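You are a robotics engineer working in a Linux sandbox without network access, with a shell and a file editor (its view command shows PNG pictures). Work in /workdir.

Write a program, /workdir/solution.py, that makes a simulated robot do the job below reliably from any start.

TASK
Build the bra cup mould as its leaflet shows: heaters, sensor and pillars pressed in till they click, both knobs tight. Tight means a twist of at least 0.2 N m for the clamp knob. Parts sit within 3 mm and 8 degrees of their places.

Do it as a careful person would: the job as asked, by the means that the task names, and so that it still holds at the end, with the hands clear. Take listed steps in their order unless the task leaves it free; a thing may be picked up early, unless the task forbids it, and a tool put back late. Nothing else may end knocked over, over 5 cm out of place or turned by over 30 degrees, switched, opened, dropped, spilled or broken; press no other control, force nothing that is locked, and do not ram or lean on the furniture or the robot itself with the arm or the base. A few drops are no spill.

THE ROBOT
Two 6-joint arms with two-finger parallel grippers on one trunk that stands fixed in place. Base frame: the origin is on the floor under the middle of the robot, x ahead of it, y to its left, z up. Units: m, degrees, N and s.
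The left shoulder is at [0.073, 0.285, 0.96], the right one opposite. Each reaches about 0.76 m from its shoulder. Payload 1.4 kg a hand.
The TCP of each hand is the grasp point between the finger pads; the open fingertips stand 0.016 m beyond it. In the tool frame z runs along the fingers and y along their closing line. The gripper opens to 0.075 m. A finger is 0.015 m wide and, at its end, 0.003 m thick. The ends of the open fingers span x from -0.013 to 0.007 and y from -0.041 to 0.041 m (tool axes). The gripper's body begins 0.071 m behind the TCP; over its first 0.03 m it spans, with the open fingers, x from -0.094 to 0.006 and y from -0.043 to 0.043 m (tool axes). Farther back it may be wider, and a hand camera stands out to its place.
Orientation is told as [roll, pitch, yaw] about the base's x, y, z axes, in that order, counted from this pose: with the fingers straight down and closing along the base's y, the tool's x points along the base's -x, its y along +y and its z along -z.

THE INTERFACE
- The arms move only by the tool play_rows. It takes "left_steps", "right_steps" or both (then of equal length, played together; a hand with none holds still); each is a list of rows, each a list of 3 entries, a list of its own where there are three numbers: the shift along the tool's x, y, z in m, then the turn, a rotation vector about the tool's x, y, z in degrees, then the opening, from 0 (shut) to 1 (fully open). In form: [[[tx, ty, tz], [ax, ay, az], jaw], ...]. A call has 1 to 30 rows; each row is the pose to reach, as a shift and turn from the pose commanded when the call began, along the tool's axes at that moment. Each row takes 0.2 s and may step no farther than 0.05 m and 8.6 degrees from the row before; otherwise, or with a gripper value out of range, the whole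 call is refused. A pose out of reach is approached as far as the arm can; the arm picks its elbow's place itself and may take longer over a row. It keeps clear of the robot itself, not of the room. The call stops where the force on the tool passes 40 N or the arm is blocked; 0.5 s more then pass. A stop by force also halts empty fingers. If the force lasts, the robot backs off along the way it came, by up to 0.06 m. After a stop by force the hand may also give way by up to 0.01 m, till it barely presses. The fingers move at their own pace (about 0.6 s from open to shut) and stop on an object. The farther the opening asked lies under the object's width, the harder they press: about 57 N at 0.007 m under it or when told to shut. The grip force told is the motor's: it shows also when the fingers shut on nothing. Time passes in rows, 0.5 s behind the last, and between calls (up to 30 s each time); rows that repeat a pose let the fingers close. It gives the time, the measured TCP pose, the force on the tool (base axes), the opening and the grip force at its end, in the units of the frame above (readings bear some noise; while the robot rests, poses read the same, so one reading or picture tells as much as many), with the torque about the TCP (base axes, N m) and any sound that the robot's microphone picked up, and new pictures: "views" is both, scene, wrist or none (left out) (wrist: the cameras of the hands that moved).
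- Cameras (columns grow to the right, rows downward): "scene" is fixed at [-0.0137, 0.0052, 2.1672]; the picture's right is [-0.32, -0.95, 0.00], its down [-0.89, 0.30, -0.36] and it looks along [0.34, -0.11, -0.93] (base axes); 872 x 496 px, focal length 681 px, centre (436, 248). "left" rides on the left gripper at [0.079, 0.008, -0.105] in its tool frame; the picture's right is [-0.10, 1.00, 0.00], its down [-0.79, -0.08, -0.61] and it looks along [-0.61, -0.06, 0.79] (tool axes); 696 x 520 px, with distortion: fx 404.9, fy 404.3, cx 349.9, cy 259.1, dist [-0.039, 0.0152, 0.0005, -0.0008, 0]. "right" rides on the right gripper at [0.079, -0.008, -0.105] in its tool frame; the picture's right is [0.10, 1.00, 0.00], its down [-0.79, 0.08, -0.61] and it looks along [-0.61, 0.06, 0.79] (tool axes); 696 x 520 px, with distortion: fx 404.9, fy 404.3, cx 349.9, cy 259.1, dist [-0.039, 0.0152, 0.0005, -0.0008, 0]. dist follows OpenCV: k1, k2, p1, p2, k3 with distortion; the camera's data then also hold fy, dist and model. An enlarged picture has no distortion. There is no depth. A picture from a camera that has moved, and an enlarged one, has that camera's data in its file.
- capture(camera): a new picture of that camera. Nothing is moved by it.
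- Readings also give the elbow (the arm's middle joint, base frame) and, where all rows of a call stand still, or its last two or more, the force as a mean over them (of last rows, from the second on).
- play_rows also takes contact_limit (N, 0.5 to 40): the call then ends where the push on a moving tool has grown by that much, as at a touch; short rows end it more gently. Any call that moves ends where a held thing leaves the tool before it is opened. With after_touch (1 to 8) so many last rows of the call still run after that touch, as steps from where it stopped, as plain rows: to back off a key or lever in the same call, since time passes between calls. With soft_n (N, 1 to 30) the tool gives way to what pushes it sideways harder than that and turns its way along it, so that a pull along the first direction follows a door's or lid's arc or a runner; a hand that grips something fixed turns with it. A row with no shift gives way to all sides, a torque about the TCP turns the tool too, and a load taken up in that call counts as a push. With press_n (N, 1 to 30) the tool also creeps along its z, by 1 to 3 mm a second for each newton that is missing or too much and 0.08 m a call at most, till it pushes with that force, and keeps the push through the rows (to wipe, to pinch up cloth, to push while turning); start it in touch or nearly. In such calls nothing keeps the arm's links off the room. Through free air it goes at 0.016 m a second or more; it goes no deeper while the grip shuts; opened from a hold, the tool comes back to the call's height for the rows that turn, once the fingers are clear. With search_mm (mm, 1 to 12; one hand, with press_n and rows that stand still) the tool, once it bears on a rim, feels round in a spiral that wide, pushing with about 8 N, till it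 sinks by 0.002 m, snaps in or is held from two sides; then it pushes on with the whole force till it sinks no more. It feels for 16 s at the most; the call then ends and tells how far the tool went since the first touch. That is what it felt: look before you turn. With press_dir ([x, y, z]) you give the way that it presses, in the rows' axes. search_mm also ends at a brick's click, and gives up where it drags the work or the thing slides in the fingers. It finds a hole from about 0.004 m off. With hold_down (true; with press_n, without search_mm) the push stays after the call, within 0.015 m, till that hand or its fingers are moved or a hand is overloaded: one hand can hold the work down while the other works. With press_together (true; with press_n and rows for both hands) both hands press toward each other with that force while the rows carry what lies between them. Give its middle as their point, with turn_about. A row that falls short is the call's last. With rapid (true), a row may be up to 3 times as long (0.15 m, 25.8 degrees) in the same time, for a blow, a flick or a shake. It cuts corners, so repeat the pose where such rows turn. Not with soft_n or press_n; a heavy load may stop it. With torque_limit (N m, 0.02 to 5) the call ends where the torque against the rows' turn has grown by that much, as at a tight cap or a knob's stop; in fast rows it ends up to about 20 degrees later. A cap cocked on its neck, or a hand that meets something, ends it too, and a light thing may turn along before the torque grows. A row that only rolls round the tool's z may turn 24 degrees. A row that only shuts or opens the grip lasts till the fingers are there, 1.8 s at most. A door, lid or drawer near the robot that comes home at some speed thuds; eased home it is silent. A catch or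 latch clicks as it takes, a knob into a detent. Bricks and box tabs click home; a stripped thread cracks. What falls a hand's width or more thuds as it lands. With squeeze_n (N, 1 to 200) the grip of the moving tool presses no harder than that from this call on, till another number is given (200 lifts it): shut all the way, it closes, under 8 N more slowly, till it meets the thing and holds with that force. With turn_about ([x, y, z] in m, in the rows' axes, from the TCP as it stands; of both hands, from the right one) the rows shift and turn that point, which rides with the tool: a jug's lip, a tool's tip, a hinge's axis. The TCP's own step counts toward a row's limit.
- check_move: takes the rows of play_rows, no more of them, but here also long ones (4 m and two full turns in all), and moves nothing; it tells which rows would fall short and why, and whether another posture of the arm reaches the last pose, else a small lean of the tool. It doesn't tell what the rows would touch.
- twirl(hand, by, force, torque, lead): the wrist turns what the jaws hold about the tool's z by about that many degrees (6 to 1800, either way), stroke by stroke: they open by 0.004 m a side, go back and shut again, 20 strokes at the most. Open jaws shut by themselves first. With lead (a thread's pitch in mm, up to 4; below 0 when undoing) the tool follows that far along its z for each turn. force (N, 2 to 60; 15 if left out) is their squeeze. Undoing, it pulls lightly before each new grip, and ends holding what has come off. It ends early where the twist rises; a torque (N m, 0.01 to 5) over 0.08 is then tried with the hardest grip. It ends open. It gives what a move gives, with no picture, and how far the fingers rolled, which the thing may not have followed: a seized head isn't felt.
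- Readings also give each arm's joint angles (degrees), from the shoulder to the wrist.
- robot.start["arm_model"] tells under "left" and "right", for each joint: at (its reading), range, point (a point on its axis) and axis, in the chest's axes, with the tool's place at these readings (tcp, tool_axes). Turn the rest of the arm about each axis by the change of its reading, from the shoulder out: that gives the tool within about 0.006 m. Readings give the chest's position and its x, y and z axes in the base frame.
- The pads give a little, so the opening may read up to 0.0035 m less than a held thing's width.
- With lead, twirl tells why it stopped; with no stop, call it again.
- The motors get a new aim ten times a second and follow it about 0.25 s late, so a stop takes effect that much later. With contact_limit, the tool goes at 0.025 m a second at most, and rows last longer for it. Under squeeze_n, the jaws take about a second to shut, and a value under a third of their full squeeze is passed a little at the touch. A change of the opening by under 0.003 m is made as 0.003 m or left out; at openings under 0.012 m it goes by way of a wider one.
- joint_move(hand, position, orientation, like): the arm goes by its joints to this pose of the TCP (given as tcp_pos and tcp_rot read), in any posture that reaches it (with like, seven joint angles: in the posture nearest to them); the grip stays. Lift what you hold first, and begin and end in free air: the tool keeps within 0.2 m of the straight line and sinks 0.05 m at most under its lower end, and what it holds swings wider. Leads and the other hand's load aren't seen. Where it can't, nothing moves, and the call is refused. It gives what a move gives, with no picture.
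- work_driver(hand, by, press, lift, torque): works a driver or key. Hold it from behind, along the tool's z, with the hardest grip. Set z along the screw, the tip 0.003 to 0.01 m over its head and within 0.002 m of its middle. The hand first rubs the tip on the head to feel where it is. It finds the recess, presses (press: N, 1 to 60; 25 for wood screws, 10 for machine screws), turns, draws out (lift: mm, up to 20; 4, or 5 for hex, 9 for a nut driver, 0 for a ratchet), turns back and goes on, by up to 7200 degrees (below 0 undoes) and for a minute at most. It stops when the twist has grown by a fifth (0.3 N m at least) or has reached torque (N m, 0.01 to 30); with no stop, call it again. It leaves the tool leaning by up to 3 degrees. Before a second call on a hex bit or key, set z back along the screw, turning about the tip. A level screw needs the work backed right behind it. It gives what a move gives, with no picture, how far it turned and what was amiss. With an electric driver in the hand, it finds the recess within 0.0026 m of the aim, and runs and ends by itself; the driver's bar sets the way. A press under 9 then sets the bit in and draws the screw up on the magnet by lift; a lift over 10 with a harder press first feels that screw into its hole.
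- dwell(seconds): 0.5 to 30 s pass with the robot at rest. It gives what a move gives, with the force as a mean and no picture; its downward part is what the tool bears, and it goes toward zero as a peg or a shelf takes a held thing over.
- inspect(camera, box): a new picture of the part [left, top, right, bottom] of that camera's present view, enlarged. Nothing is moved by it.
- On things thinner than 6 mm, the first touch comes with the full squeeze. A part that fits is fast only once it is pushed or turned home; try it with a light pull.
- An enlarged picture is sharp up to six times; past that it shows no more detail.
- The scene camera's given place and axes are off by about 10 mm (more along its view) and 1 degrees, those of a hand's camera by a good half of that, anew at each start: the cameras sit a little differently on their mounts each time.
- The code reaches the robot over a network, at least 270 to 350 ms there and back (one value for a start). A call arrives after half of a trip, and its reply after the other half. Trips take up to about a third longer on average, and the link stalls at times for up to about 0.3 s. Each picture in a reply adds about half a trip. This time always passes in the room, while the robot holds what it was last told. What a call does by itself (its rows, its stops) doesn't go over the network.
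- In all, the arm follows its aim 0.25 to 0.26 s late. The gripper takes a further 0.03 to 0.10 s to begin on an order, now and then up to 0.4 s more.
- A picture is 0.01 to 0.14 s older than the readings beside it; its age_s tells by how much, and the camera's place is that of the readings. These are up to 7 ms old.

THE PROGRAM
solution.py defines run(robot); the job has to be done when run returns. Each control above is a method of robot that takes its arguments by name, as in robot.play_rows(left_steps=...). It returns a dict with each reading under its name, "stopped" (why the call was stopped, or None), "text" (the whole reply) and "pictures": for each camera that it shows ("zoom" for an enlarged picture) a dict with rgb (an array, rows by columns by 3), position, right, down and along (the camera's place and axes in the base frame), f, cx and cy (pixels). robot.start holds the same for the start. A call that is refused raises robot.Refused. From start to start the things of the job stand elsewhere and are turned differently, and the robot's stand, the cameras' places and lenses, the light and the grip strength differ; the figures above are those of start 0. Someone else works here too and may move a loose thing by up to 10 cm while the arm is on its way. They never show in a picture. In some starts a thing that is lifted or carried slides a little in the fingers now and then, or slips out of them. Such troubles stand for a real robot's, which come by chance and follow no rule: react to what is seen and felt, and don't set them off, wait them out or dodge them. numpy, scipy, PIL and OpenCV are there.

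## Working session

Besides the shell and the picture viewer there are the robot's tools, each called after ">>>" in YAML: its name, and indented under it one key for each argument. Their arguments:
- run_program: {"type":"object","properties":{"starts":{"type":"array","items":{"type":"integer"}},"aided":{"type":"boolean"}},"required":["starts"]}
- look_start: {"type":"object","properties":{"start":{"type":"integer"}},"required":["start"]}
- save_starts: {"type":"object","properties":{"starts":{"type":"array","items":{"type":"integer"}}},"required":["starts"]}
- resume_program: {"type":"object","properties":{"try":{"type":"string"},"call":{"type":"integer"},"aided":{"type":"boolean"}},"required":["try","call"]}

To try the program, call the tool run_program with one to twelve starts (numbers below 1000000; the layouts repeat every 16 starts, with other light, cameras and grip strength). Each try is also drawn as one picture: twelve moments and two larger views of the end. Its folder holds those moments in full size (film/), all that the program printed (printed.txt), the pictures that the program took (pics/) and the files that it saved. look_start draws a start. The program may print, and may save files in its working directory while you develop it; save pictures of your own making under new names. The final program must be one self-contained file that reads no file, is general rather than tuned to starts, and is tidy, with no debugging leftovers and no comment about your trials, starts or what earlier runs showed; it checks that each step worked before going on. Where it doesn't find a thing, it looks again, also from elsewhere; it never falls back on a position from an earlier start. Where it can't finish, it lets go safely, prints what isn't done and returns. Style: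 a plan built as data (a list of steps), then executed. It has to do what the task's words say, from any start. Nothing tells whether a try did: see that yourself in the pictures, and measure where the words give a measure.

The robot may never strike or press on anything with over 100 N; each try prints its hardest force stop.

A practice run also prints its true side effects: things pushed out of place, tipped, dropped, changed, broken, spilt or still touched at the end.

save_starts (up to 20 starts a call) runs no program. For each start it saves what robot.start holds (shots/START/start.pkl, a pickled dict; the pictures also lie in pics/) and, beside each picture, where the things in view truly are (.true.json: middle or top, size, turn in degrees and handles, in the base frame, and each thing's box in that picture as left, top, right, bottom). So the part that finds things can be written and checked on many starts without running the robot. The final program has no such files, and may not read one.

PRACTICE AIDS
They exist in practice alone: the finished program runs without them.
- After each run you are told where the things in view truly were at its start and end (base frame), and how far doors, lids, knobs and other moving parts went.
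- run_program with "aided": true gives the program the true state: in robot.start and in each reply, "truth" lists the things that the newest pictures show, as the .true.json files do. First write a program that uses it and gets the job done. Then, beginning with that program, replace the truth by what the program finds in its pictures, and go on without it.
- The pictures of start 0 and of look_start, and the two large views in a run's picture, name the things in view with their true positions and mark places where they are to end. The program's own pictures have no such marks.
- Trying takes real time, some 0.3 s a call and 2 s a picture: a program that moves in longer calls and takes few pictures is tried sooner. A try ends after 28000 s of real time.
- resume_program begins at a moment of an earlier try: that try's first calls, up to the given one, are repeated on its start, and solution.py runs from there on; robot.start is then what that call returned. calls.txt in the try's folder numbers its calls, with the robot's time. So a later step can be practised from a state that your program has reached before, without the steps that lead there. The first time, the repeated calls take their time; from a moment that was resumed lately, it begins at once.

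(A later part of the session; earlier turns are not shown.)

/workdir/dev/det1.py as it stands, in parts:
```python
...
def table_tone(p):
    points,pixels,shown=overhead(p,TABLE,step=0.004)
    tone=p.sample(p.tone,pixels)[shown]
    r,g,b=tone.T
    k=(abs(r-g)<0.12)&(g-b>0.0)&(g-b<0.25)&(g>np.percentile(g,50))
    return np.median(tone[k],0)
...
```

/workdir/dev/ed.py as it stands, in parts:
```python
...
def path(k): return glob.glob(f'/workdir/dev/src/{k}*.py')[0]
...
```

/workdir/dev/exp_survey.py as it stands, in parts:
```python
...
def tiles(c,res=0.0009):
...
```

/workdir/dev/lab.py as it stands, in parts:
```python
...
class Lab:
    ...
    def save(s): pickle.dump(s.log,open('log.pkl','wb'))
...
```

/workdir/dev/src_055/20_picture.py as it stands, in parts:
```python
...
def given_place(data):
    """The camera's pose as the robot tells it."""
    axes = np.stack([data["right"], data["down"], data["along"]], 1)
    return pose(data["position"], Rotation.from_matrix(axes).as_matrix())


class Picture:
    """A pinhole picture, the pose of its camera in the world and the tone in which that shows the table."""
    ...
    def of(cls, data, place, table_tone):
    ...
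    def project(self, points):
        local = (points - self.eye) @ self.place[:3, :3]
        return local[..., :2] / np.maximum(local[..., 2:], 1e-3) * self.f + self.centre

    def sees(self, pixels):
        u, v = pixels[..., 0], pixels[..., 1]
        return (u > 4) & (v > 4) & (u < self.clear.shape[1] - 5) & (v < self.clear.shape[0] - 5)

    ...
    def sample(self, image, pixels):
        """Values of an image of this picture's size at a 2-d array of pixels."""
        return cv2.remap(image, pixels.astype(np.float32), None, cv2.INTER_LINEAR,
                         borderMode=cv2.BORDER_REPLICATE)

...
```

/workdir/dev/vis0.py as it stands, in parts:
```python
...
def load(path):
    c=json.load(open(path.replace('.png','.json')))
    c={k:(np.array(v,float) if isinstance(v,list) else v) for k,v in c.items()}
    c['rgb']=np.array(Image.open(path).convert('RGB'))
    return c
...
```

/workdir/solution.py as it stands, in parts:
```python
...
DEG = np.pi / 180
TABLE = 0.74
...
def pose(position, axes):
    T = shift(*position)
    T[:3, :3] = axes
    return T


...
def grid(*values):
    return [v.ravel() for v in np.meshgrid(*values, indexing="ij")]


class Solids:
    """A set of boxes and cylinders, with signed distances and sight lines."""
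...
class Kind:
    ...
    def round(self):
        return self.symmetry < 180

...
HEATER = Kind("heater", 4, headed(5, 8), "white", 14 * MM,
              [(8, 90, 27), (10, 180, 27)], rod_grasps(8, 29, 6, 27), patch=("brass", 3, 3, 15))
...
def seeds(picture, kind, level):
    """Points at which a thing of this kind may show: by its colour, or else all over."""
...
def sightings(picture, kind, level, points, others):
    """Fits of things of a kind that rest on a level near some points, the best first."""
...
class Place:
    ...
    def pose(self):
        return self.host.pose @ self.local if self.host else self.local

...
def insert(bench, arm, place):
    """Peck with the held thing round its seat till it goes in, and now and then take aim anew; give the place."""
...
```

```bash
cd /workdir
for d in runs/055_*; do echo $d $(stat -c %z $d/calls.txt | cut -c12-16) $(tail -1 $d/calls.txt); done; cat dev/src/45_finding.py; sed -n 330,365p dev/src/60_bench.py; sed -n 410,460p dev/src/60_bench.py
```

```text
runs/055_start122 01:02 1133 2992.1 s play_rows
runs/055_start123 00:36 859 2283.3 s play_rows
runs/055_start124 00:40 880 2423.9 s play_rows
runs/055_start125 00:25 719 1917.4 s play_rows
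runs/055_start126 00:54 1020 2448.7 s play_rows
runs/055_start127 00:44 1002 2691.9 s play_rows
runs/055_start128 23:36 386 1118.4 s play_rows
runs/055_start129 00:34 822 2148.0 s play_rows
runs/055_start130 00:41 874 2319.7 s play_rows
runs/055_start137 00:41 1101 3443.7 s play_rows
# ------------------------------------------------------------------ finding things

PLAIN = 1.35  # the merit of a fit above which it hardly ever is a mistake


def overhead(picture, height, step):
    """Pixels of a grid on a level plane round the picture's middle, and which of them show."""
    middle = picture.on_level(picture.centre * [1, 0.7], height)
    middle = picture.eye + (middle - picture.eye) * min(1.0, 0.5 / np.linalg.norm(middle - picture.eye))
    radius = np.clip(1.1 * np.linalg.norm(middle - picture.eye), 0.15, 0.32)
    x, y = np.meshgrid(*[np.arange(v - radius, v + radius, step) for v in middle[:2]])
    points = np.stack([x, y, np.full(x.shape, height)], -1)
    pixels = picture.project(points)
    steep = picture.eye[2] - height > 0.3 * np.linalg.norm(points - picture.eye, axis=2)
    return points, pixels, picture.sees(pixels) & steep & (picture.sample(picture.clear, pixels) > 0)


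def tint_amount(tone, tint):
    """How much of a tint each tone has, counted from the table's: 1 is just enough."""
    red, green, blue = np.moveaxis(tone, -1, 0)
    return np.clip({"blue": (blue - red) / 0.35,
                    "yellow": (green - blue - np.abs(red - green)) / 0.35,
                    "brass": (red - blue) / 0.06,
                    "red": (red - green - np.abs(green - blue)) / 0.2,
                    "steel": np.minimum(blue - red, 0.1) / 0.06,
                    "wood": np.minimum(red - green, green - blue) / 0.07,
                    "dark": -np.maximum(red, blue) / 0.25}[tint], 0, 2.5)


def tint_map(tone, shown, tint):
    """How much each pixel has of a tint; white and black are told from what lies round them."""
    if tint not in ("white", "black"):
        return tint_amount(tone, tint)
    light = tone.mean(2)
    coarse = np.where(shown, light, np.median(light[shown]))[::3, ::3]
    around = cv2.medianBlur(np.clip(128 + 60 * coarse, 0, 255).astype(np.uint8), 15)
    contrast = light - (cv2.resize(around, light.shape[::-1]) - 128.0) / 60
    colourless = np.abs(tone[..., 0] - tone[..., 2]) < 0.25
    return colourless * np.clip(contrast / (0.1 if tint == "white" else -0.4), -1, 2.5)


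def colour_share(pictures, kind, T, others):
    """The least share of a part's patch that has its colour, in those pictures that show enough of it."""
    tint, radius, low, high = kind.patch
    angles, heights = grid(np.arange(0, 360, 45) * DEG, np.linspace(low, high, 7))
    points = apply(T, np.c_[radius * np.cos(angles), radius * np.sin(angles), heights] * MM)
    head = cylinder(kind.radius, ((high + 2) * MM, kind.length)).at(T) if kind is HEATER else Solids()
    shares = []
    for picture in pictures:
        pixels = picture.project(points)
        pixels = pixels[picture.sees(pixels) & ~(others + head + picture.screen).hide(points, picture.eye, -0.9 * MM)]
        if len(pixels) > 0.25 * len(points):
            shares.append(np.mean(tint_amount(picture.sample(picture.tone, pixels[None]) - picture.table_tone, tint) > 1))
    return min(shares, default=np.nan)


def gleams(picture, T):
    """Whether a lying pillar at a pose would look as the picture does there: colourless, with a bright stripe along it."""
    along, across = np.meshgrid(np.linspace(8, 77, 14) * MM, np.linspace(-4.5, 4.5, 9) * MM, indexing="ij")
    points = T[:3, 3] + along[..., None] * T[:3, 2] + across[..., None] * unit(np.cross(T[:3, 2], picture.eye - T[:3, 3]))
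    tones = picture.sample(picture.tone, picture.project(points)) - picture.table_tone
    brightest, darkest = np.median(tones.mean(2).max(1)), np.median(tones.mean(2).min(1))
    return np.percentile(np.ptp(tones, axis=2), 60) < 0.17 and brightest > max(-0.26, darkest + 0.2)


def like_pillar(picture, fit):
    """Whether a fit may be a pillar, and not just some straight edges."""
    stands = abs(fit.pose[2, 2]) > 0.5
    return fit.count > 45 and (fit.support > 0.55 if stands else fit.support > 0.45 and gleams(picture, fit.pose))


def fit_thing(pictures, kind, start, twists, reach, others):
    """Fit a thing's outline; a fit that lies on the wrong colour has no support."""
    fit = fit_outline(*kind.looks(pictures, start[:3, 3]), start, twists, reach, others)
    if kind.patch:
        fit.colour = colour_share(pictures, kind, fit.pose, others)
        fit.support *= not fit.colour < 0.4
    return fit


def seeds(picture, kind, level):
    """Points at which a thing of this kind may show: by its colour, or else all over."""
    step = max(kind.size / 12, 1.2 * MM)
    points, pixels, shown = overhead(picture, level + kind.rests[0][0] * MM, step)
    if not shown.any():
        return np.zeros((0, 3))
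    if not kind.tint:
        every = int(0.06 / step)
        return points[::every, ::every][cv2.dilate(shown.astype(np.uint8), disc(every // 3))[::every, ::every] > 0]
    amount = shown * tint_map(picture.sample(picture.tone, pixels) - picture.table_tone, shown, kind.tint)
    amount = cv2.GaussianBlur(amount.astype(np.float32), (0, 0), 0.3 * kind.size / step)
    if kind is DIE:
        return points[::7, ::7][amount[::7, ::7] > 0.6]
    peaks = (amount > 0.7) & (amount >= cv2.dilate(amount, disc(int(0.9 * kind.size / step))))
    return points[peaks][np.argsort(-amount[peaks])]


def slack_of(kind, scale=1.0):
    """How far a thing's pose may be off from where it was thought to lie."""
    if kind is DIE:
        return freedom([4 * scale] * 3, [6 * scale] * 3)
    if kind.round:
        return freedom([3 * scale, 3 * scale, 1.0], [0.5, 0.5, 6 * scale])
    return freedom([4 * scale, 4 * scale, 3 if kind is FRAME else 1.5], [2 if kind is FRAME else 0.3] * 2 + [2 * scale])


def nearest_rest(kind, T):
    return min(kind.rests, key=lambda rest: abs(np.cos(rest[1] * DEG) - T[2, 2]))


def rested(kind, T):
    """The pose nearest to T in which a small part lies or stands flat on the table or on the mould."""
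    height, tilt, spot = nearest_rest(kind, T)
    x, y, z = (T @ shift(z=spot * MM))[:3, 3]
    level = min((TABLE, PLATE_TOP, FRAME_TOP), key=lambda level: abs(z - height * MM - level))
    return shift(x, y, level) @ rot("z", np.arctan2(T[1, 2], T[0, 2])) @ rest_pose(height, tilt, spot)


def refit(pictures, kind, start, others, scale=1.0, tries=4):
    """The best of a few fits of a thing that lies near a pose."""
    twists, chance = slack_of(kind, scale), np.random.default_rng(0)
    best = fit_thing(pictures, kind, start, twists, 5 * MM * scale, others)
    for _ in range(tries - 1):
        nudged = moved(best.pose, twists @ chance.normal(size=6) * [1, 1, kind is DIE, kind is DIE, kind is DIE, 1])
        best = max(best, fit_thing(pictures, kind, nudged, twists, 3 * MM, others), key=lambda fit: fit.support)
    return best


def borne_out(pictures, kind, fit, others):
    """The merit of a fit, less as far as other pictures do not bear it out."""
    fits = [fit] + [fit_thing([picture], kind, fit.pose, 0.7 * slack_of(kind), 3 * MM, others)
                    for picture in pictures if len(kind.shape.trace(picture, fit.pose, others)[0]) > 15]
    return fit.merit * np.average([f.support for f in fits], weights=[f.count for f in fits]) / fit.support


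def likelier_way_round(T, before):
    """A lying pillar's pose, or that end for end: whichever leaves the foot, above all, nearer to where it was before."""
    def way(T):
        return np.linalg.norm(((T - before) @ [[0, 0], [0, 0], [0, PILLAR.length], [1, 1]])[:2], axis=0) @ [2, 1]

    return min(T, T @ END_FOR_END, key=way) if abs(T[2, 2]) < 0.5 else T


def headings_of(kind, tilt):
    """The headings to try for a thing that rests with a tilt."""
    return np.arange(0, 180, 6) * DEG if kind is PILLAR and tilt else np.arange(0, 360, 4 if not kind.round else 15 if tilt % 180 else 360) * DEG


def sightings(picture, kind, level, points, others):
    """Fits of things of a kind that rest on a level near some points, the best first."""
    spread, step = kind.spread
    offsets = np.stack(grid(*[np.arange(-spread, spread + 1e-6, step) * MM] * 2, [0.0]), 1)
    fits = []
    for rests in [[rest] for rest in kind.rests] if kind is PILLAR else [kind.rests]:
        guesses = []
        for pixel in picture.project(points):
            poses = []
            for height, tilt, spot in rests:
                place = picture.on_level(pixel, level + height * MM)
                poses += list(shift(*place[:2], level) @ rot("z", headings_of(kind, tilt)) @ rest_pose(height, tilt, spot))
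            guesses += search_outline(*kind.looks([picture], place), poses, offsets, 0.7 * step * MM, 3)
        guesses = [T for score, T in sorted(guesses, key=lambda guess: -guess[0])
                   if score > 0.15 and (kind is not PILLAR or not tilt or gleams(picture, T))]
        fits += [fit_thing([picture], kind, T, slack_of(kind), 1.2 * step * MM, others) for T in guesses[:3 * kind.count + 6]]
    return sorted(fits, key=lambda fit: -fit.merit)


@dataclass(eq=False)
class Thing:
    """A thing on the bench, with the merit of its sighting, if it was sought; it is sure once seen plainly, and lost when gone.

    It may sit in a host; it is placed in its seat of the mould, and then done. sunk is how much lower
    than it can lie it showed to the nearest hand, which is higher by as much than it reads.
    """
    kind: Kind
    pose: np.ndarray
    merit: float = 0.0
    host: "Thing" = None
    sure: bool = False
    placed: bool = False
    done: bool = False
    lost: bool = False
    sunk: float = 0.0

    @property
    def solids(self):
        return self.kind.shape.solids.at(self.pose)

    @property
    def middle(self):
        return (self.pose @ shift(z=self.kind.middle))[:3, 3]

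    @property
    def level(self):
        """The height of what it lies on."""
        foot = skin(self.solids)[:, 2].min()
        return min((TABLE, PLATE_TOP, FRAME_TOP), key=lambda level: abs(foot - level)) if self.kind.small else TABLE


@dataclass(eq=False)
class Place:
    """Where a thing may be put, on the table or so deep into a host, and what that costs."""
    local: np.ndarray
    depth: float = 0.0
    host: Thing = None
    cost: float = 0.0

    @property
    def pose(self):
        return self.host.pose @ self.local if self.host else self.local

    def spun(self, spin):
        return replace(self, local=self.local @ spin)

    def tool(self, grasp, height=0.0):
        return raised(self.pose @ grasp.pose, height)
            thing = Thing(kind, rested(kind, fit.pose) if kind.small else fit.pose)
            middle = thing.middle[None] * [1, 1, 0] + level * Z
            if kind is PILLAR:
                likely = like_pillar(picture, fit) and (self.on_table(middle, 0.025) if level == TABLE else others.distance(middle) < 5 * MM)[0]
            else:
                likely = fit.good and (fit.colour > 0.4 or not kind.patch) and self.on_table(middle, -0.015)[0]
            if likely and all(np.linalg.norm(thing.middle[:2] - hole) > 0.025 for hole in holes):
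                thing.merit = borne_out([witness for witness in witnesses if witness is not picture], kind, fit, others)
                self.note(thing, others)

    def detect_seated(self, picture, kind):
        """Note the things of a kind that a picture shows in seats that were taken to be free."""
        for host in [host for host in self.things if (host.kind, kind) in SEATS]:
            for seat in self.seats(host, kind) if self.place_host(host, picture) else ():
                others = self.solids()
                fit = fit_thing([picture], kind, raised(seat.pose, 1.5 * MM), freedom([1, 1, 3], [2, 2, 0.5]), 4 * MM, others)
                if fit.good and (fit.colour > 0.4 or not kind.patch or kind is HEATER and fit.merit > PLAIN):
                    self.note(Thing(kind, seat.pose, fit.merit, host, placed=host is self.mould and self.chance.random() < 0.7), others)

    def surroundings(self, thing):
        """What may hide a thing in a picture."""
        return self.solids([thing] + (self.loose(DIE_RACK) if thing.kind is DIE else []))

    def place_host(self, host, picture, others=None):
        """Correct the pose of the plate or a rack by a picture; tell whether it shows there."""
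        fit = self.fit_host(host, picture, others or Solids())
        if not fit.good and fit.count > 100:
            rival = self.fit_host(host, picture, others or Solids(), np.eye(3))
            fit = rival if rival.good and rival.count > 100 else fit
        log("host", host.kind.name, round(fit.support, 2), fit.count, mm(difference(fit.pose, host.pose)))  # dev
        shows = fit.support > 0.45 and fit.count > 30
        if shows:
            self.set_pose(host, fit.pose)
        return shows

    def locate(self, host):
    def missing(self, kind):
        return kind.count - sum(thing.kind is kind and thing.sure for thing in self.things)

    def sift(self, kind, trust, ghosts):
        """Keep the best sighted things of a kind; those with less merit than is trusted have to show from near too."""
        for thing in sorted([thing for thing in self.loose(kind) if not thing.sure], key=lambda thing: -thing.merit):
            if self.missing(kind) > 0 and sum(np.linalg.norm(thing.middle - ghost) < 0.01 for ghost in ghosts) < 2:
                thing.sure = thing.merit > trust or self.recheck(thing, [self.view(self.nearest_arm(thing.middle), thing, 0.17 + kind.size, 0.3)])
                log("sift", kind.name, round(thing.merit, 2), thing.sure, (thing.middle / MM).round())  # dev
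            if not thing.sure:
                ghosts.append(thing.middle)
                self.things.remove(thing)

    def survey(self):
        """Look over the whole table, and again for what is missing."""
        pictures = list(self.scan(np.ones(len(self.spots)), 6))
        for kind in (RACK, FRAME, DIE, DIE_RACK, SPRING, KNOB, SENSOR, HEATER):
            for picture in pictures if self.missing(kind) > 0 else ():
                self.detect(picture, kind, witnesses=pictures)
            for thing in self.loose(kind) if not kind.round else ():
                thing.pose = refit(pictures, kind, thing.pose, self.solids(self.loose(kind))).pose
            self.sift(kind, PLAIN, [])
            if kind is DIE_RACK:
                self.unknown = Solids()
            else:
                self.search(kind)
            for rack in self.loose(RACK) if self.rack_home is None else ():
                self.rack_home = rack.pose
                self.things += [Thing(PILLAR, seat.pose, host=rack, sure=True) for seat in self.seats(rack, PILLAR)]
        log("survey", len(pictures), [(t.kind.name, round(t.merit, 2), (t.middle / MM).round()) for t in self.things])  # dev

    def search(self, kind, near=None):
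        """Look for the missing things of a kind: first round a place, if one is given, then all over."""
        distance = np.linalg.norm(self.spots[:, :2] - near[:2], axis=1) if near is not None else np.full(len(self.spots), np.inf)
        ghosts = []
        for need, least in ((distance < 0.15, 2), (distance >= 0, 8), (distance < 0.25, 2)):
            for picture in self.scan(1.0 * need, least) if self.missing(kind) > 0 else ():
                self.detect_seated(picture, kind)
                for level in (TABLE, PLATE_TOP, FRAME_TOP)[:2 + self.fitted(FRAME) if kind in PARTS else 1]:
                    self.detect(picture, kind, level)
                self.sift(kind, np.inf, ghosts)
                if self.missing(kind) <= 0:
                    return

    def seats(self, host, kind):
        """The host's seats for a kind that are still free."""
        places, height, depth = SEATS[host.kind, kind]
        seats = [Place(shift(x * MM, y * MM, height * MM), depth * MM, host) for x, y in places]
        taken = [guest for guest in self.guests(host) if guest.kind is kind or host is not self.mould]
        return [seat for seat in seats if all(np.linalg.norm((guest.pose - seat.pose)[:2, 3]) > 0.01 for guest in taken)]
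```

View /workdir/runs/055_start137/film.png

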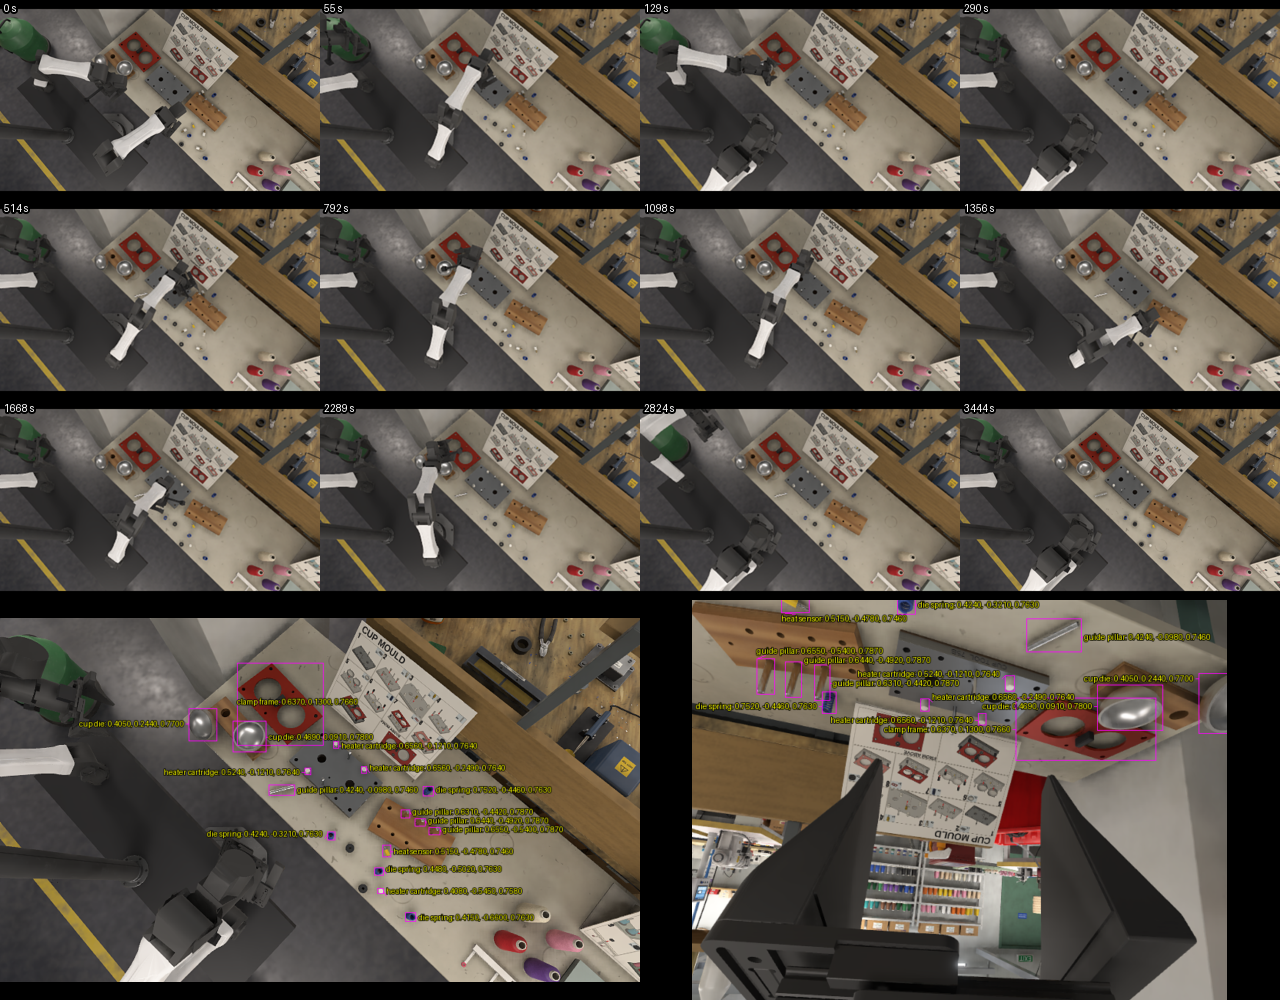

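View /workdir/runs/055_start128/film.png

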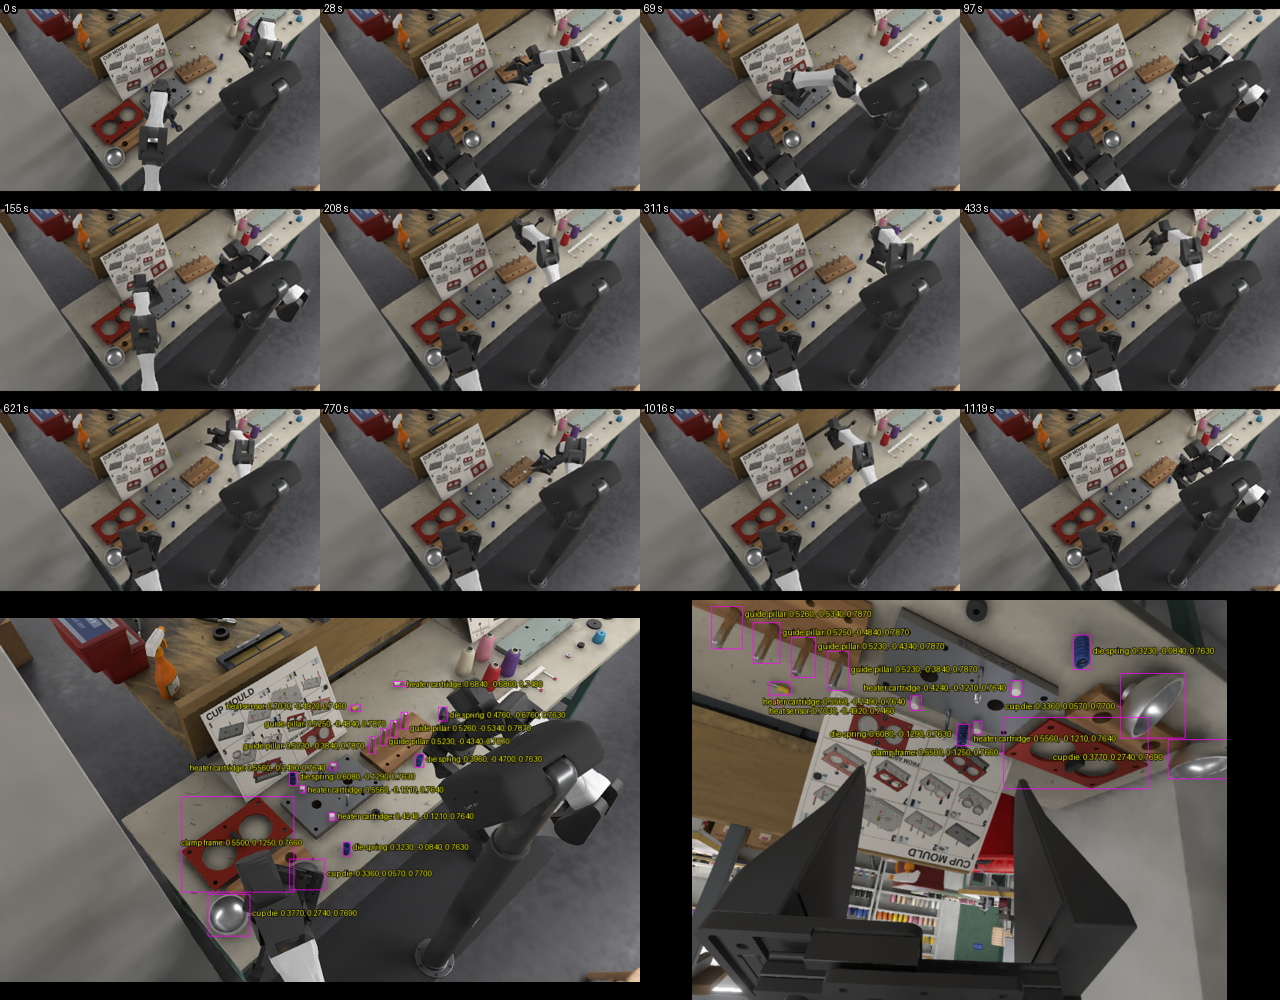

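```bash
cd /workdir; sed -n 1,110p dev/src/20_picture.py; grep -n -A14 "def look\|def given_place" dev/src/30_arm.py; sed -n 1,48p dev/src/40_models.py; sed -n 72,135p dev/src/40_models.py; cat dev/off.py; ls runs/055_start137/pics | wc -l
```

```text
# ------------------------------------------------------------------ pictures and outline fitting

EDGE = 0.012


def given_place(data):
    """The camera's pose as the robot tells it."""
    axes = np.stack([data["right"], data["down"], data["along"]], 1)
    return pose(data["position"], Rotation.from_matrix(axes).as_matrix())


class Picture:
    """A pinhole picture, the pose of its camera in the world and the tone in which that shows the table."""

    def __init__(self, rgb, f, centre, place, table_tone=None):
        self.rgb, self.f, self.centre, self.place, self.table_tone = rgb, f, np.array(centre, float), place, table_tone
        self.screen = Solids()
        self.clear = np.pad(np.ones(np.subtract(rgb.shape[:2], 8), np.uint8), 4)

    @classmethod
    def of(cls, data, place, table_tone):
        rgb, f = np.ascontiguousarray(data["rgb"]), data["f"]
        cx, cy = data["cx"] - 0.5, data["cy"] - 0.5
        if np.any(data.get("dist", 0)):
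            lens = np.array([[f, 0, cx], [0, data.get("fy", f), cy], [0, 0, 1]])
            pinhole = np.array([[f, 0, cx], [0, f, cy], [0, 0, 1]])
            maps = cv2.initUndistortRectifyMap(lens, np.array(data["dist"], float), None, pinhole,
                                               rgb.shape[1::-1], cv2.CV_32FC1)
            rgb = cv2.remap(rgb, *maps, cv2.INTER_CUBIC, borderMode=cv2.BORDER_REPLICATE)
        return cls(rgb, f, (cx, cy), place, table_tone)

    def at(self, place):
        """This picture as taken from another place."""
        return Picture(self.rgb, self.f, self.centre, place, self.table_tone)

    @property
    @lru_cache(maxsize=5)
    def tone(self):
        return cv2.GaussianBlur(np.log(self.rgb.astype(np.float32) + 25), (0, 0), 0.8)

    @property
    def eye(self):
        return self.place[:3, 3]

    def project(self, points):
        local = (points - self.eye) @ self.place[:3, :3]
        return local[..., :2] / np.maximum(local[..., 2:], 1e-3) * self.f + self.centre

    def sees(self, pixels):
        u, v = pixels[..., 0], pixels[..., 1]
        return (u > 4) & (v > 4) & (u < self.clear.shape[1] - 5) & (v < self.clear.shape[0] - 5)

    def on_level(self, pixels, height):
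        """Where the sight lines of these pixels cross a level plane."""
        slopes = (pixels - self.centre) / self.f
        rays = np.concatenate([slopes, np.ones_like(slopes[..., :1])], -1) @ self.place[:3, :3].T
        return self.eye + rays * (height - self.eye[2]) / np.minimum(rays[..., 2:], -1e-3)

    def pixel_size(self, point):
        return max((point - self.eye) @ self.place[:3, 2], 0.7 * np.linalg.norm(point - self.eye)) / self.f

    def sample(self, image, pixels):
        """Values of an image of this picture's size at a 2-d array of pixels."""
        return cv2.remap(image, pixels.astype(np.float32), None, cv2.INTER_LINEAR,
                         borderMode=cv2.BORDER_REPLICATE)

    def edges(self, pixels, normals, signs, reach):
        """Offset along each normal of the best edge within reach, and its strength."""
        step = 0.5
        offsets = np.arange(-np.ceil(reach / step) - 2, np.ceil(reach / step) + 3) * step
        line = pixels[:, None] + normals[:, None] * offsets[:, None]
        side = normals[:, None, ::-1] * [1.2, -1.2]
        tone = sum(self.sample(self.tone, line + k * side) for k in (-1, 0, 1)) / 3
        slope = (tone[:, 2:] - tone[:, :-2]) / (2 * step)
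        strength = np.sqrt(np.mean(slope ** 2, 2))
        strength[slope.mean(2) * signs[:, None] < 0] *= 0.1
        left, middle, right = strength[:, :-2], strength[:, 1:-1], strength[:, 2:]
        offsets = offsets[2:-2]
        merit = np.sqrt(middle) * np.exp(-0.5 * (offsets / reach) ** 2)
        best = np.arange(len(pixels)), (merit * ((middle >= left) & (middle >= right))).argmax(1)
        a, b, c = left[best], middle[best], right[best]
        fine = np.clip(0.5 * (a - c) / np.minimum(a - 2 * b + c, -1e-6), -0.5, 0.5)
        gaps = offsets[best[1]] + fine * step
        found = (pixels + normals * gaps[:, None])[:, None] + side * np.array([-2, -1, 0, 1, 2])[:, None]
        tone = self.sample(self.tone, found)
        ripple = np.sqrt(np.mean((tone[:, 2:] - tone[:, :-2]) ** 2, (1, 2))) / 2.4
        return gaps, np.maximum(b - 1.5 * ripple, 0) * ((b >= a) & (b >= c))

    def cover(self, solids):
        """Take the parts of the picture that lie behind these boxes out of sight."""
        self.screen += solids
        for T, half in zip(solids.poses, solids.halves):
            corners = apply(T, np.stack(grid(*[np.linspace(-h, h, 5) for h in half]), 1))
            corners = corners[(corners - self.eye) @ self.place[:3, 2] > 0.02]
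            if len(corners):
                cv2.fillConvexPoly(self.clear, cv2.convexHull(self.project(corners).astype(np.int32)), 0)
        return self

    @cached_property
    def open_view(self):
        """Where a small thing shows whole."""
        return cv2.erode(self.clear, disc(24))

    @cached_property
    def blue_things(self):
        """This picture with nothing in it but the shadows of its blue things, with the gaps in a coil closed."""
        excess = self.tone[..., 2] - self.tone[..., 0]
        blue = cv2.morphologyEx(np.clip((excess - np.median(excess) - 0.25) / 0.3, 0, 1), cv2.MORPH_CLOSE, disc(9))
        grey = cv2.pyrDown(220 - 150 * blue).astype(np.uint8)
        return Picture(np.dstack([grey] * 3), self.f / 2, self.centre / 2, self.place).cover(self.screen)
269:    def look(self):
270-        return Picture.of(self.robot.capture(camera=self.side)["pictures"][self.side], self.tool @ self.mount, self.table_tone)
271-
272-    def zoom(self, corners):
273-        """An enlarged picture of a part of what the camera sees."""
274-        data = self.robot.inspect(camera=self.side, box=[float(v) for v in corners])["pictures"]["zoom"]
275-        given = self.given_base @ forward(self.motors) @ self.given_mount
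276-        return Picture.of(data, self.tool @ self.mount @ inverse(given) @ given_place(data), self.table_tone)
# ------------------------------------------------------------------ the parts


def rectangle(x, y, z):
    corners = [(x, y, z), (-x, y, z), (-x, -y, z), (x, -y, z)]
    return list(zip(corners, corners[1:] + corners[:1]))


def slab(x, y, z, holes=(), dark=1):
    """A block from its half sizes and its range in z, with (x, y, radius) holes; all in mm."""
    x, y, z = x * MM, y * MM, np.multiply(z, MM)
    return Shape(box((-x, x), (-y, y), z), [(a * MM, b * MM, z[1], r * MM, dark, 0) for a, b, r in holes],
                 lines=rectangle(x, y, z[1]))


def turned(profile, rings):
    """A round body from its (radius, z) profile and the (radius, z, bevel) rings that show, in mm."""
    shape = Shape(Solids(), [np.multiply((0, 0, z, r, 0, bevel), MM) for r, z, bevel in rings])
    for (r0, z0), (r1, z1) in itertools.pairwise(np.multiply(profile, MM)):
        if z1 > z0 + 2.5 * MM:
            shape.cones.append((0, 0, z0, r0, z1, r1))
        if z1 > z0:
            steps = np.linspace((r0, z0), (r1, z1), int(abs(r1 - r0) / (4 * MM)) + 2)
            for low, high in itertools.pairwise(steps):
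                shape.solids += cylinder(min(low[0], high[0]), (low[1], high[1]))
    return shape


def headed(pin, head):
    """A pin with a head, from their radii in mm."""
    return turned([(pin - 0.7, 0), (pin, 1), (pin, 17), (head, 17), (head, 35.5), (head - 1.4, 37)],
                  [(pin, 0, -0.9), (pin, 17, 0), (head, 17, 0), (head, 37, 1.4)])


@dataclass
class Grasp:
    """The tool's pose on a part, the width held, the opening beforehand and a cost.

    A grasp that is not firm serves only to move a part over the table.
    """
    pose: np.ndarray
    width: float
    opening: float
    cost: float = 0.0
    firm: bool = True


def pinch(at, lean, bite, width, cost=0.0, play=16):


@dataclass(eq=False)
class Kind:
    """A kind of thing: how it looks, how it may lie about and how it may be held.

    tint names its colour and size is how wide that shows. rests tell its poses on a level surface, and
    symmetry by how many degrees it may be turned about its axis. patch is a part of it by whose colour
    it is told from other things: that colour, and a radius and two heights in mm. lean is by how many
    degrees it may lean and still go into a seat.
    """
    name: str
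    count: int
    shape: Shape
    tint: str
    size: float
    rests: list
    grasps: list = field(default_factory=list)
    squeeze: float = 200
    mass: float = 0.0
    symmetry: int = 15
    patch: tuple = ()
    lean: int = 8

    @property
    def round(self):
        return self.symmetry < 180

    @property
    def small(self):
        return self.size < 0.03

    @property
    def middle(self):
        return self.rests[0][2] * MM

    @property
    def radius(self):
        return self.shape.solids.halves[:, 0].max()

    @property
    def length(self):
        return np.max(self.shape.solids.poses[:, 2, 3] + self.shape.solids.halves[:, 2])

    @property
    def spread(self):
        """How widely and in what steps its outline is sought round a first guess, in mm."""
        return (32, 4) if not self.tint else (4.5, 2.25) if self.small else (20, 5) if self.round else (72, 8)

    def looks(self, pictures, point):
        """The pictures and the shape by which it is sought at a point: from near, a spring's coil would mislead."""
        if self is SPRING and min(picture.pixel_size(point) for picture in pictures) < 0.65 * MM:
            return [picture.blue_things for picture in pictures], SPRING_SHADOW
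        return pictures, self.shape

    @property
    def spins(self):
        return rot("z", np.arange(0, 360, self.symmetry) * DEG)


PLATE_TOP = TABLE + 21 * MM
FRAME_TOP = PLATE_TOP + 52 * MM
PILLAR_HOLES = [(62, 122), (62, -122), (-62, 122), (-62, -122)]
HEATER_HOLES = [(66, 64), (66, -64), (-66, 64), (-66, -64)]
import sys,glob; sys.path[:0]=['/workdir','/workdir/dev']
import solution; from pic import *
solution.log=lambda *a:None
def load(run,n=None):
    fs=sorted(glob.glob(f'/workdir/runs/{run}/cp*.pkl'),key=lambda f:int(f.split('/cp')[-1][:-4]))
    return upgrade(undump(f'/workdir/runs/{run}/'+(f'cp{n}.pkl' if isinstance(n,int) else n) if n else fs[-1]))
def sides(run): return {int(l.split()[0][1:]):l.split("'")[3] for l in open(f'/workdir/runs/{run}/log.txt') if ' capture ' in l}
def P(run,n): return unkeep(f'/workdir/runs/{run}/p{n}.pic')
def marked(p,items,others=None):
    im=p.rgb.copy()
    for shape,T in items:
        pts,px,n,sg=shape.trace(p,T,others)
        if len(px)<2: continue
        gap,st=p.edges(px,n,sg,2.0)
        for v,g,s in zip(px,gap,st): cv2.circle(im,tuple(int(x) for x in v*8),9,(0,255,0) if abs(g)<1 and s>0.6*EDGE else (255,0,255),-1,cv2.LINE_AA,3)
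    return im
728
```

```bash
cd /workdir; dev/x.sh 20 >/dev/null; cp solution.py tmp/devsol.py; cp dev/final_055.py solution.py; cat > tmp/t137.py <<'E'
import sys,glob,json,time,importlib.util
import numpy as np, cv2
from PIL import Image
sys.path.insert(0,'/workdir')
spec=importlib.util.spec_from_file_location('S',sys.argv[1]); S=importlib.util.module_from_spec(spec); sys.modules['S']=S; spec.loader.exec_module(S)
from S import *
P0=np.array([0.408,-0.545,0.755])
def pic(f):
    d=json.load(open(f[:-4]+'.json')); d['rgb']=np.array(Image.open(f).convert('RGB')); return Picture.of(d,given_place(d),np.zeros(3))
rows=[];tiles=[]
for f in sorted(glob.glob('/workdir/runs/055_start137/pics/*_right.png'),key=lambda f:int(f.split('/')[-1].split('_')[0]))[::-1]:
    d=json.load(open(f[:-4]+'.json')); T=given_place(d); l=(P0-T[:3,3])@T[:3,:3]
    if l[2]<0.05 or abs(l[0]/l[2])>0.7 or not -0.55<l[1]/l[2]<0.15 or np.linalg.norm(l)>0.5: continue
    p=pic(f); u=p.project(P0)
    g=P0+np.stack(grid(np.arange(-.1,.1,.01),np.arange(-.1,.1,.01),[-.015]),1); px=p.project(g); p.table_tone[:]=np.median(p.sample(p.tone,px[p.sees(px)][None])[0],0)
    pts=seeds(p,HEATER,TABLE); near=pts[np.linalg.norm(pts[:,:2]-P0[:2],axis=1)<0.04]
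    fits=sightings(p,HEATER,TABLE,near[:3],Solids()) if len(near) else []
    print(f.split('/')[-1],'dist',round(np.linalg.norm(l),2),'elev',round(np.arcsin((T[2,3]-P0[2])/np.linalg.norm(l))/DEG),'seeds',len(pts),len(near),[(round(float(x.pose[2,2])),round(float(x.support),2),x.count,round(float(x.colour),2),bool(x.good),round(float(x.merit),2)) for x in fits[:4]],flush=True)
    c=cv2.getRectSubPix(p.rgb,(110,110),tuple(map(float,u))); tiles.append(cv2.resize(c,(260,260),interpolation=cv2.INTER_CUBIC))
    if len(tiles)==15: break
while len(tiles)%5: tiles.append(tiles[0]*0)
Image.fromarray(np.vstack([np.hstack(tiles[k:k+5]) for k in range(0,len(tiles),5)])).save('/workdir/tmp/v.png')
E
timeout 100 python3 tmp/t137.py dev/final_055.py; sed -n '/^class Fit/,/^def fit_outline/p' dev/src/20_picture.py
```

```text
1125_right.png dist 0.38 elev 82 seeds 44 1 [(-1, 0.0, 48, 0.0, False, 0.0), (0, 0.0, 65, 0.0, False, 0.0), (0, 0.0, 64, 0.0, False, 0.0)]
1109_right.png dist 0.46 elev 54 seeds 46 2 [(0, 0.0, 48, 0.0, False, 0.0), (0, 0.0, 58, 0.0, False, 0.0), (0, 0.0, 49, 0.0, False, 0.0), (0, 0.0, 48, 0.0, False, 0.0)]
1093_right.png dist 0.42 elev 57 seeds 45 2 [(0, 0.24, 65, 0.52, False, 0.17), (-1, 0.0, 72, 0.0, False, 0.0), (0, 0.0, 60, 0.0, False, 0.0), (0, 0.0, 62, 0.0, False, 0.0)]
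1066_right.png dist 0.36 elev 79 seeds 40 2 [(-1, 0.0, 49, 0.0, False, 0.0), (0, 0.0, 61, 0.0, False, 0.0), (0, 0.0, 54, 0.0, False, 0.0), (0, 0.0, 61, 0.0, False, 0.0)]
971_right.png dist 0.33 elev 74 seeds 44 2 [(-1, 0.0, 78, 0.0, False, 0.0), (0, 0.0, 72, 0.0, False, 0.0), (0, 0.0, 67, 0.0, False, 0.0), (0, 0.0, 64, 0.0, False, 0.0)]
903_right.png dist 0.34 elev 74 seeds 31 1 [(-1, 0.0, 48, 0.0, False, 0.0), (0, 0.0, 58, 0.0, False, 0.0), (0, 0.0, 59, 0.0, False, 0.0)]
806_right.png dist 0.34 elev 57 seeds 32 1 [(0, 0.36, 79, 0.52, False, 0.38), (-1, 0.0, 83, 0.0, False, 0.0), (0, 0.0, 69, 0.0, False, 0.0)]
796_right.png dist 0.43 elev 70 seeds 54 2 [(-1, 0.0, 71, 0.0, False, 0.0), (0, 0.0, 65, 0.11, False, 0.0), (0, 0.0, 63, 0.0, False, 0.0), (0, 0.0, 51, 0.0, False, 0.0)]
771_right.png dist 0.4 elev 67 seeds 45 1 [(-1, 0.0, 71, 0.0, False, 0.0), (0, 0.0, 57, 0.0, False, 0.0), (0, 0.0, 52, 0.0, False, 0.0)]
735_right.png dist 0.33 elev 67 seeds 41 1 [(-1, 0.0, 82, 0.0, False, 0.0), (0, 0.0, 66, 0.0, False, 0.0), (0, 0.0, 82, 0.09, False, 0.0)]
653_right.png dist 0.39 elev 56 seeds 39 1 [(0, 0.32, 65, 0.5, False, 0.28), (-1, 0.0, 65, 0.0, False, 0.0), (0, 0.0, 61, 0.0, False, 0.0)]
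625_right.png dist 0.38 elev 68 seeds 23 1 [(0, 0.21, 56, 1.0, False, 0.12), (0, 0.21, 58, 1.0, False, 0.12), (-1, 0.0, 73, 0.11, False, 0.0)]
570_right.png dist 0.17 elev 43 seeds 11 1 [(0, 0.29, 102, nan, False, 0.26), (0, 0.0, 145, 0.0, False, 0.0), (0, 0.0, 163, 0.0, False, 0.0)]
568_right.png dist 0.19 elev 66 seeds 16 3 [(0, 0.3, 81, nan, False, 0.27), (0, 0.0, 149, 0.25, False, 0.0), (0, 0.0, 138, 0.0, False, 0.0), (0, 0.0, 120, 0.0, False, 0.0)]
502_right.png dist 0.37 elev 9 seeds 9 0 []
class Fit:
    """A fitted pose, the share of the visible outline that lies on edges, and its size.

    colour is the share of a part's painted patch that shows its colour, where enough of that is in view.
    """
    pose: np.ndarray
    support: float
    count: int
    colour: float = np.nan

    @property
    def good(self):
        return self.support > 0.55 and self.count > 20

    @property
    def merit(self):
        return self.support ** 2 * self.count ** 0.25


def freedom(shifts, turns, axes=np.eye(3)):
    """Twists by which a pose may be expected to be off, along and about these axes."""
    twists = np.zeros((6, 6))
    twists[:3, :3], twists[3:, 3:] = axes * np.multiply(shifts, MM), axes * np.multiply(turns, DEG)
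    return twists


def fit_outline(pictures, shape, start, twists, reach, others=None, play=0.0):
```

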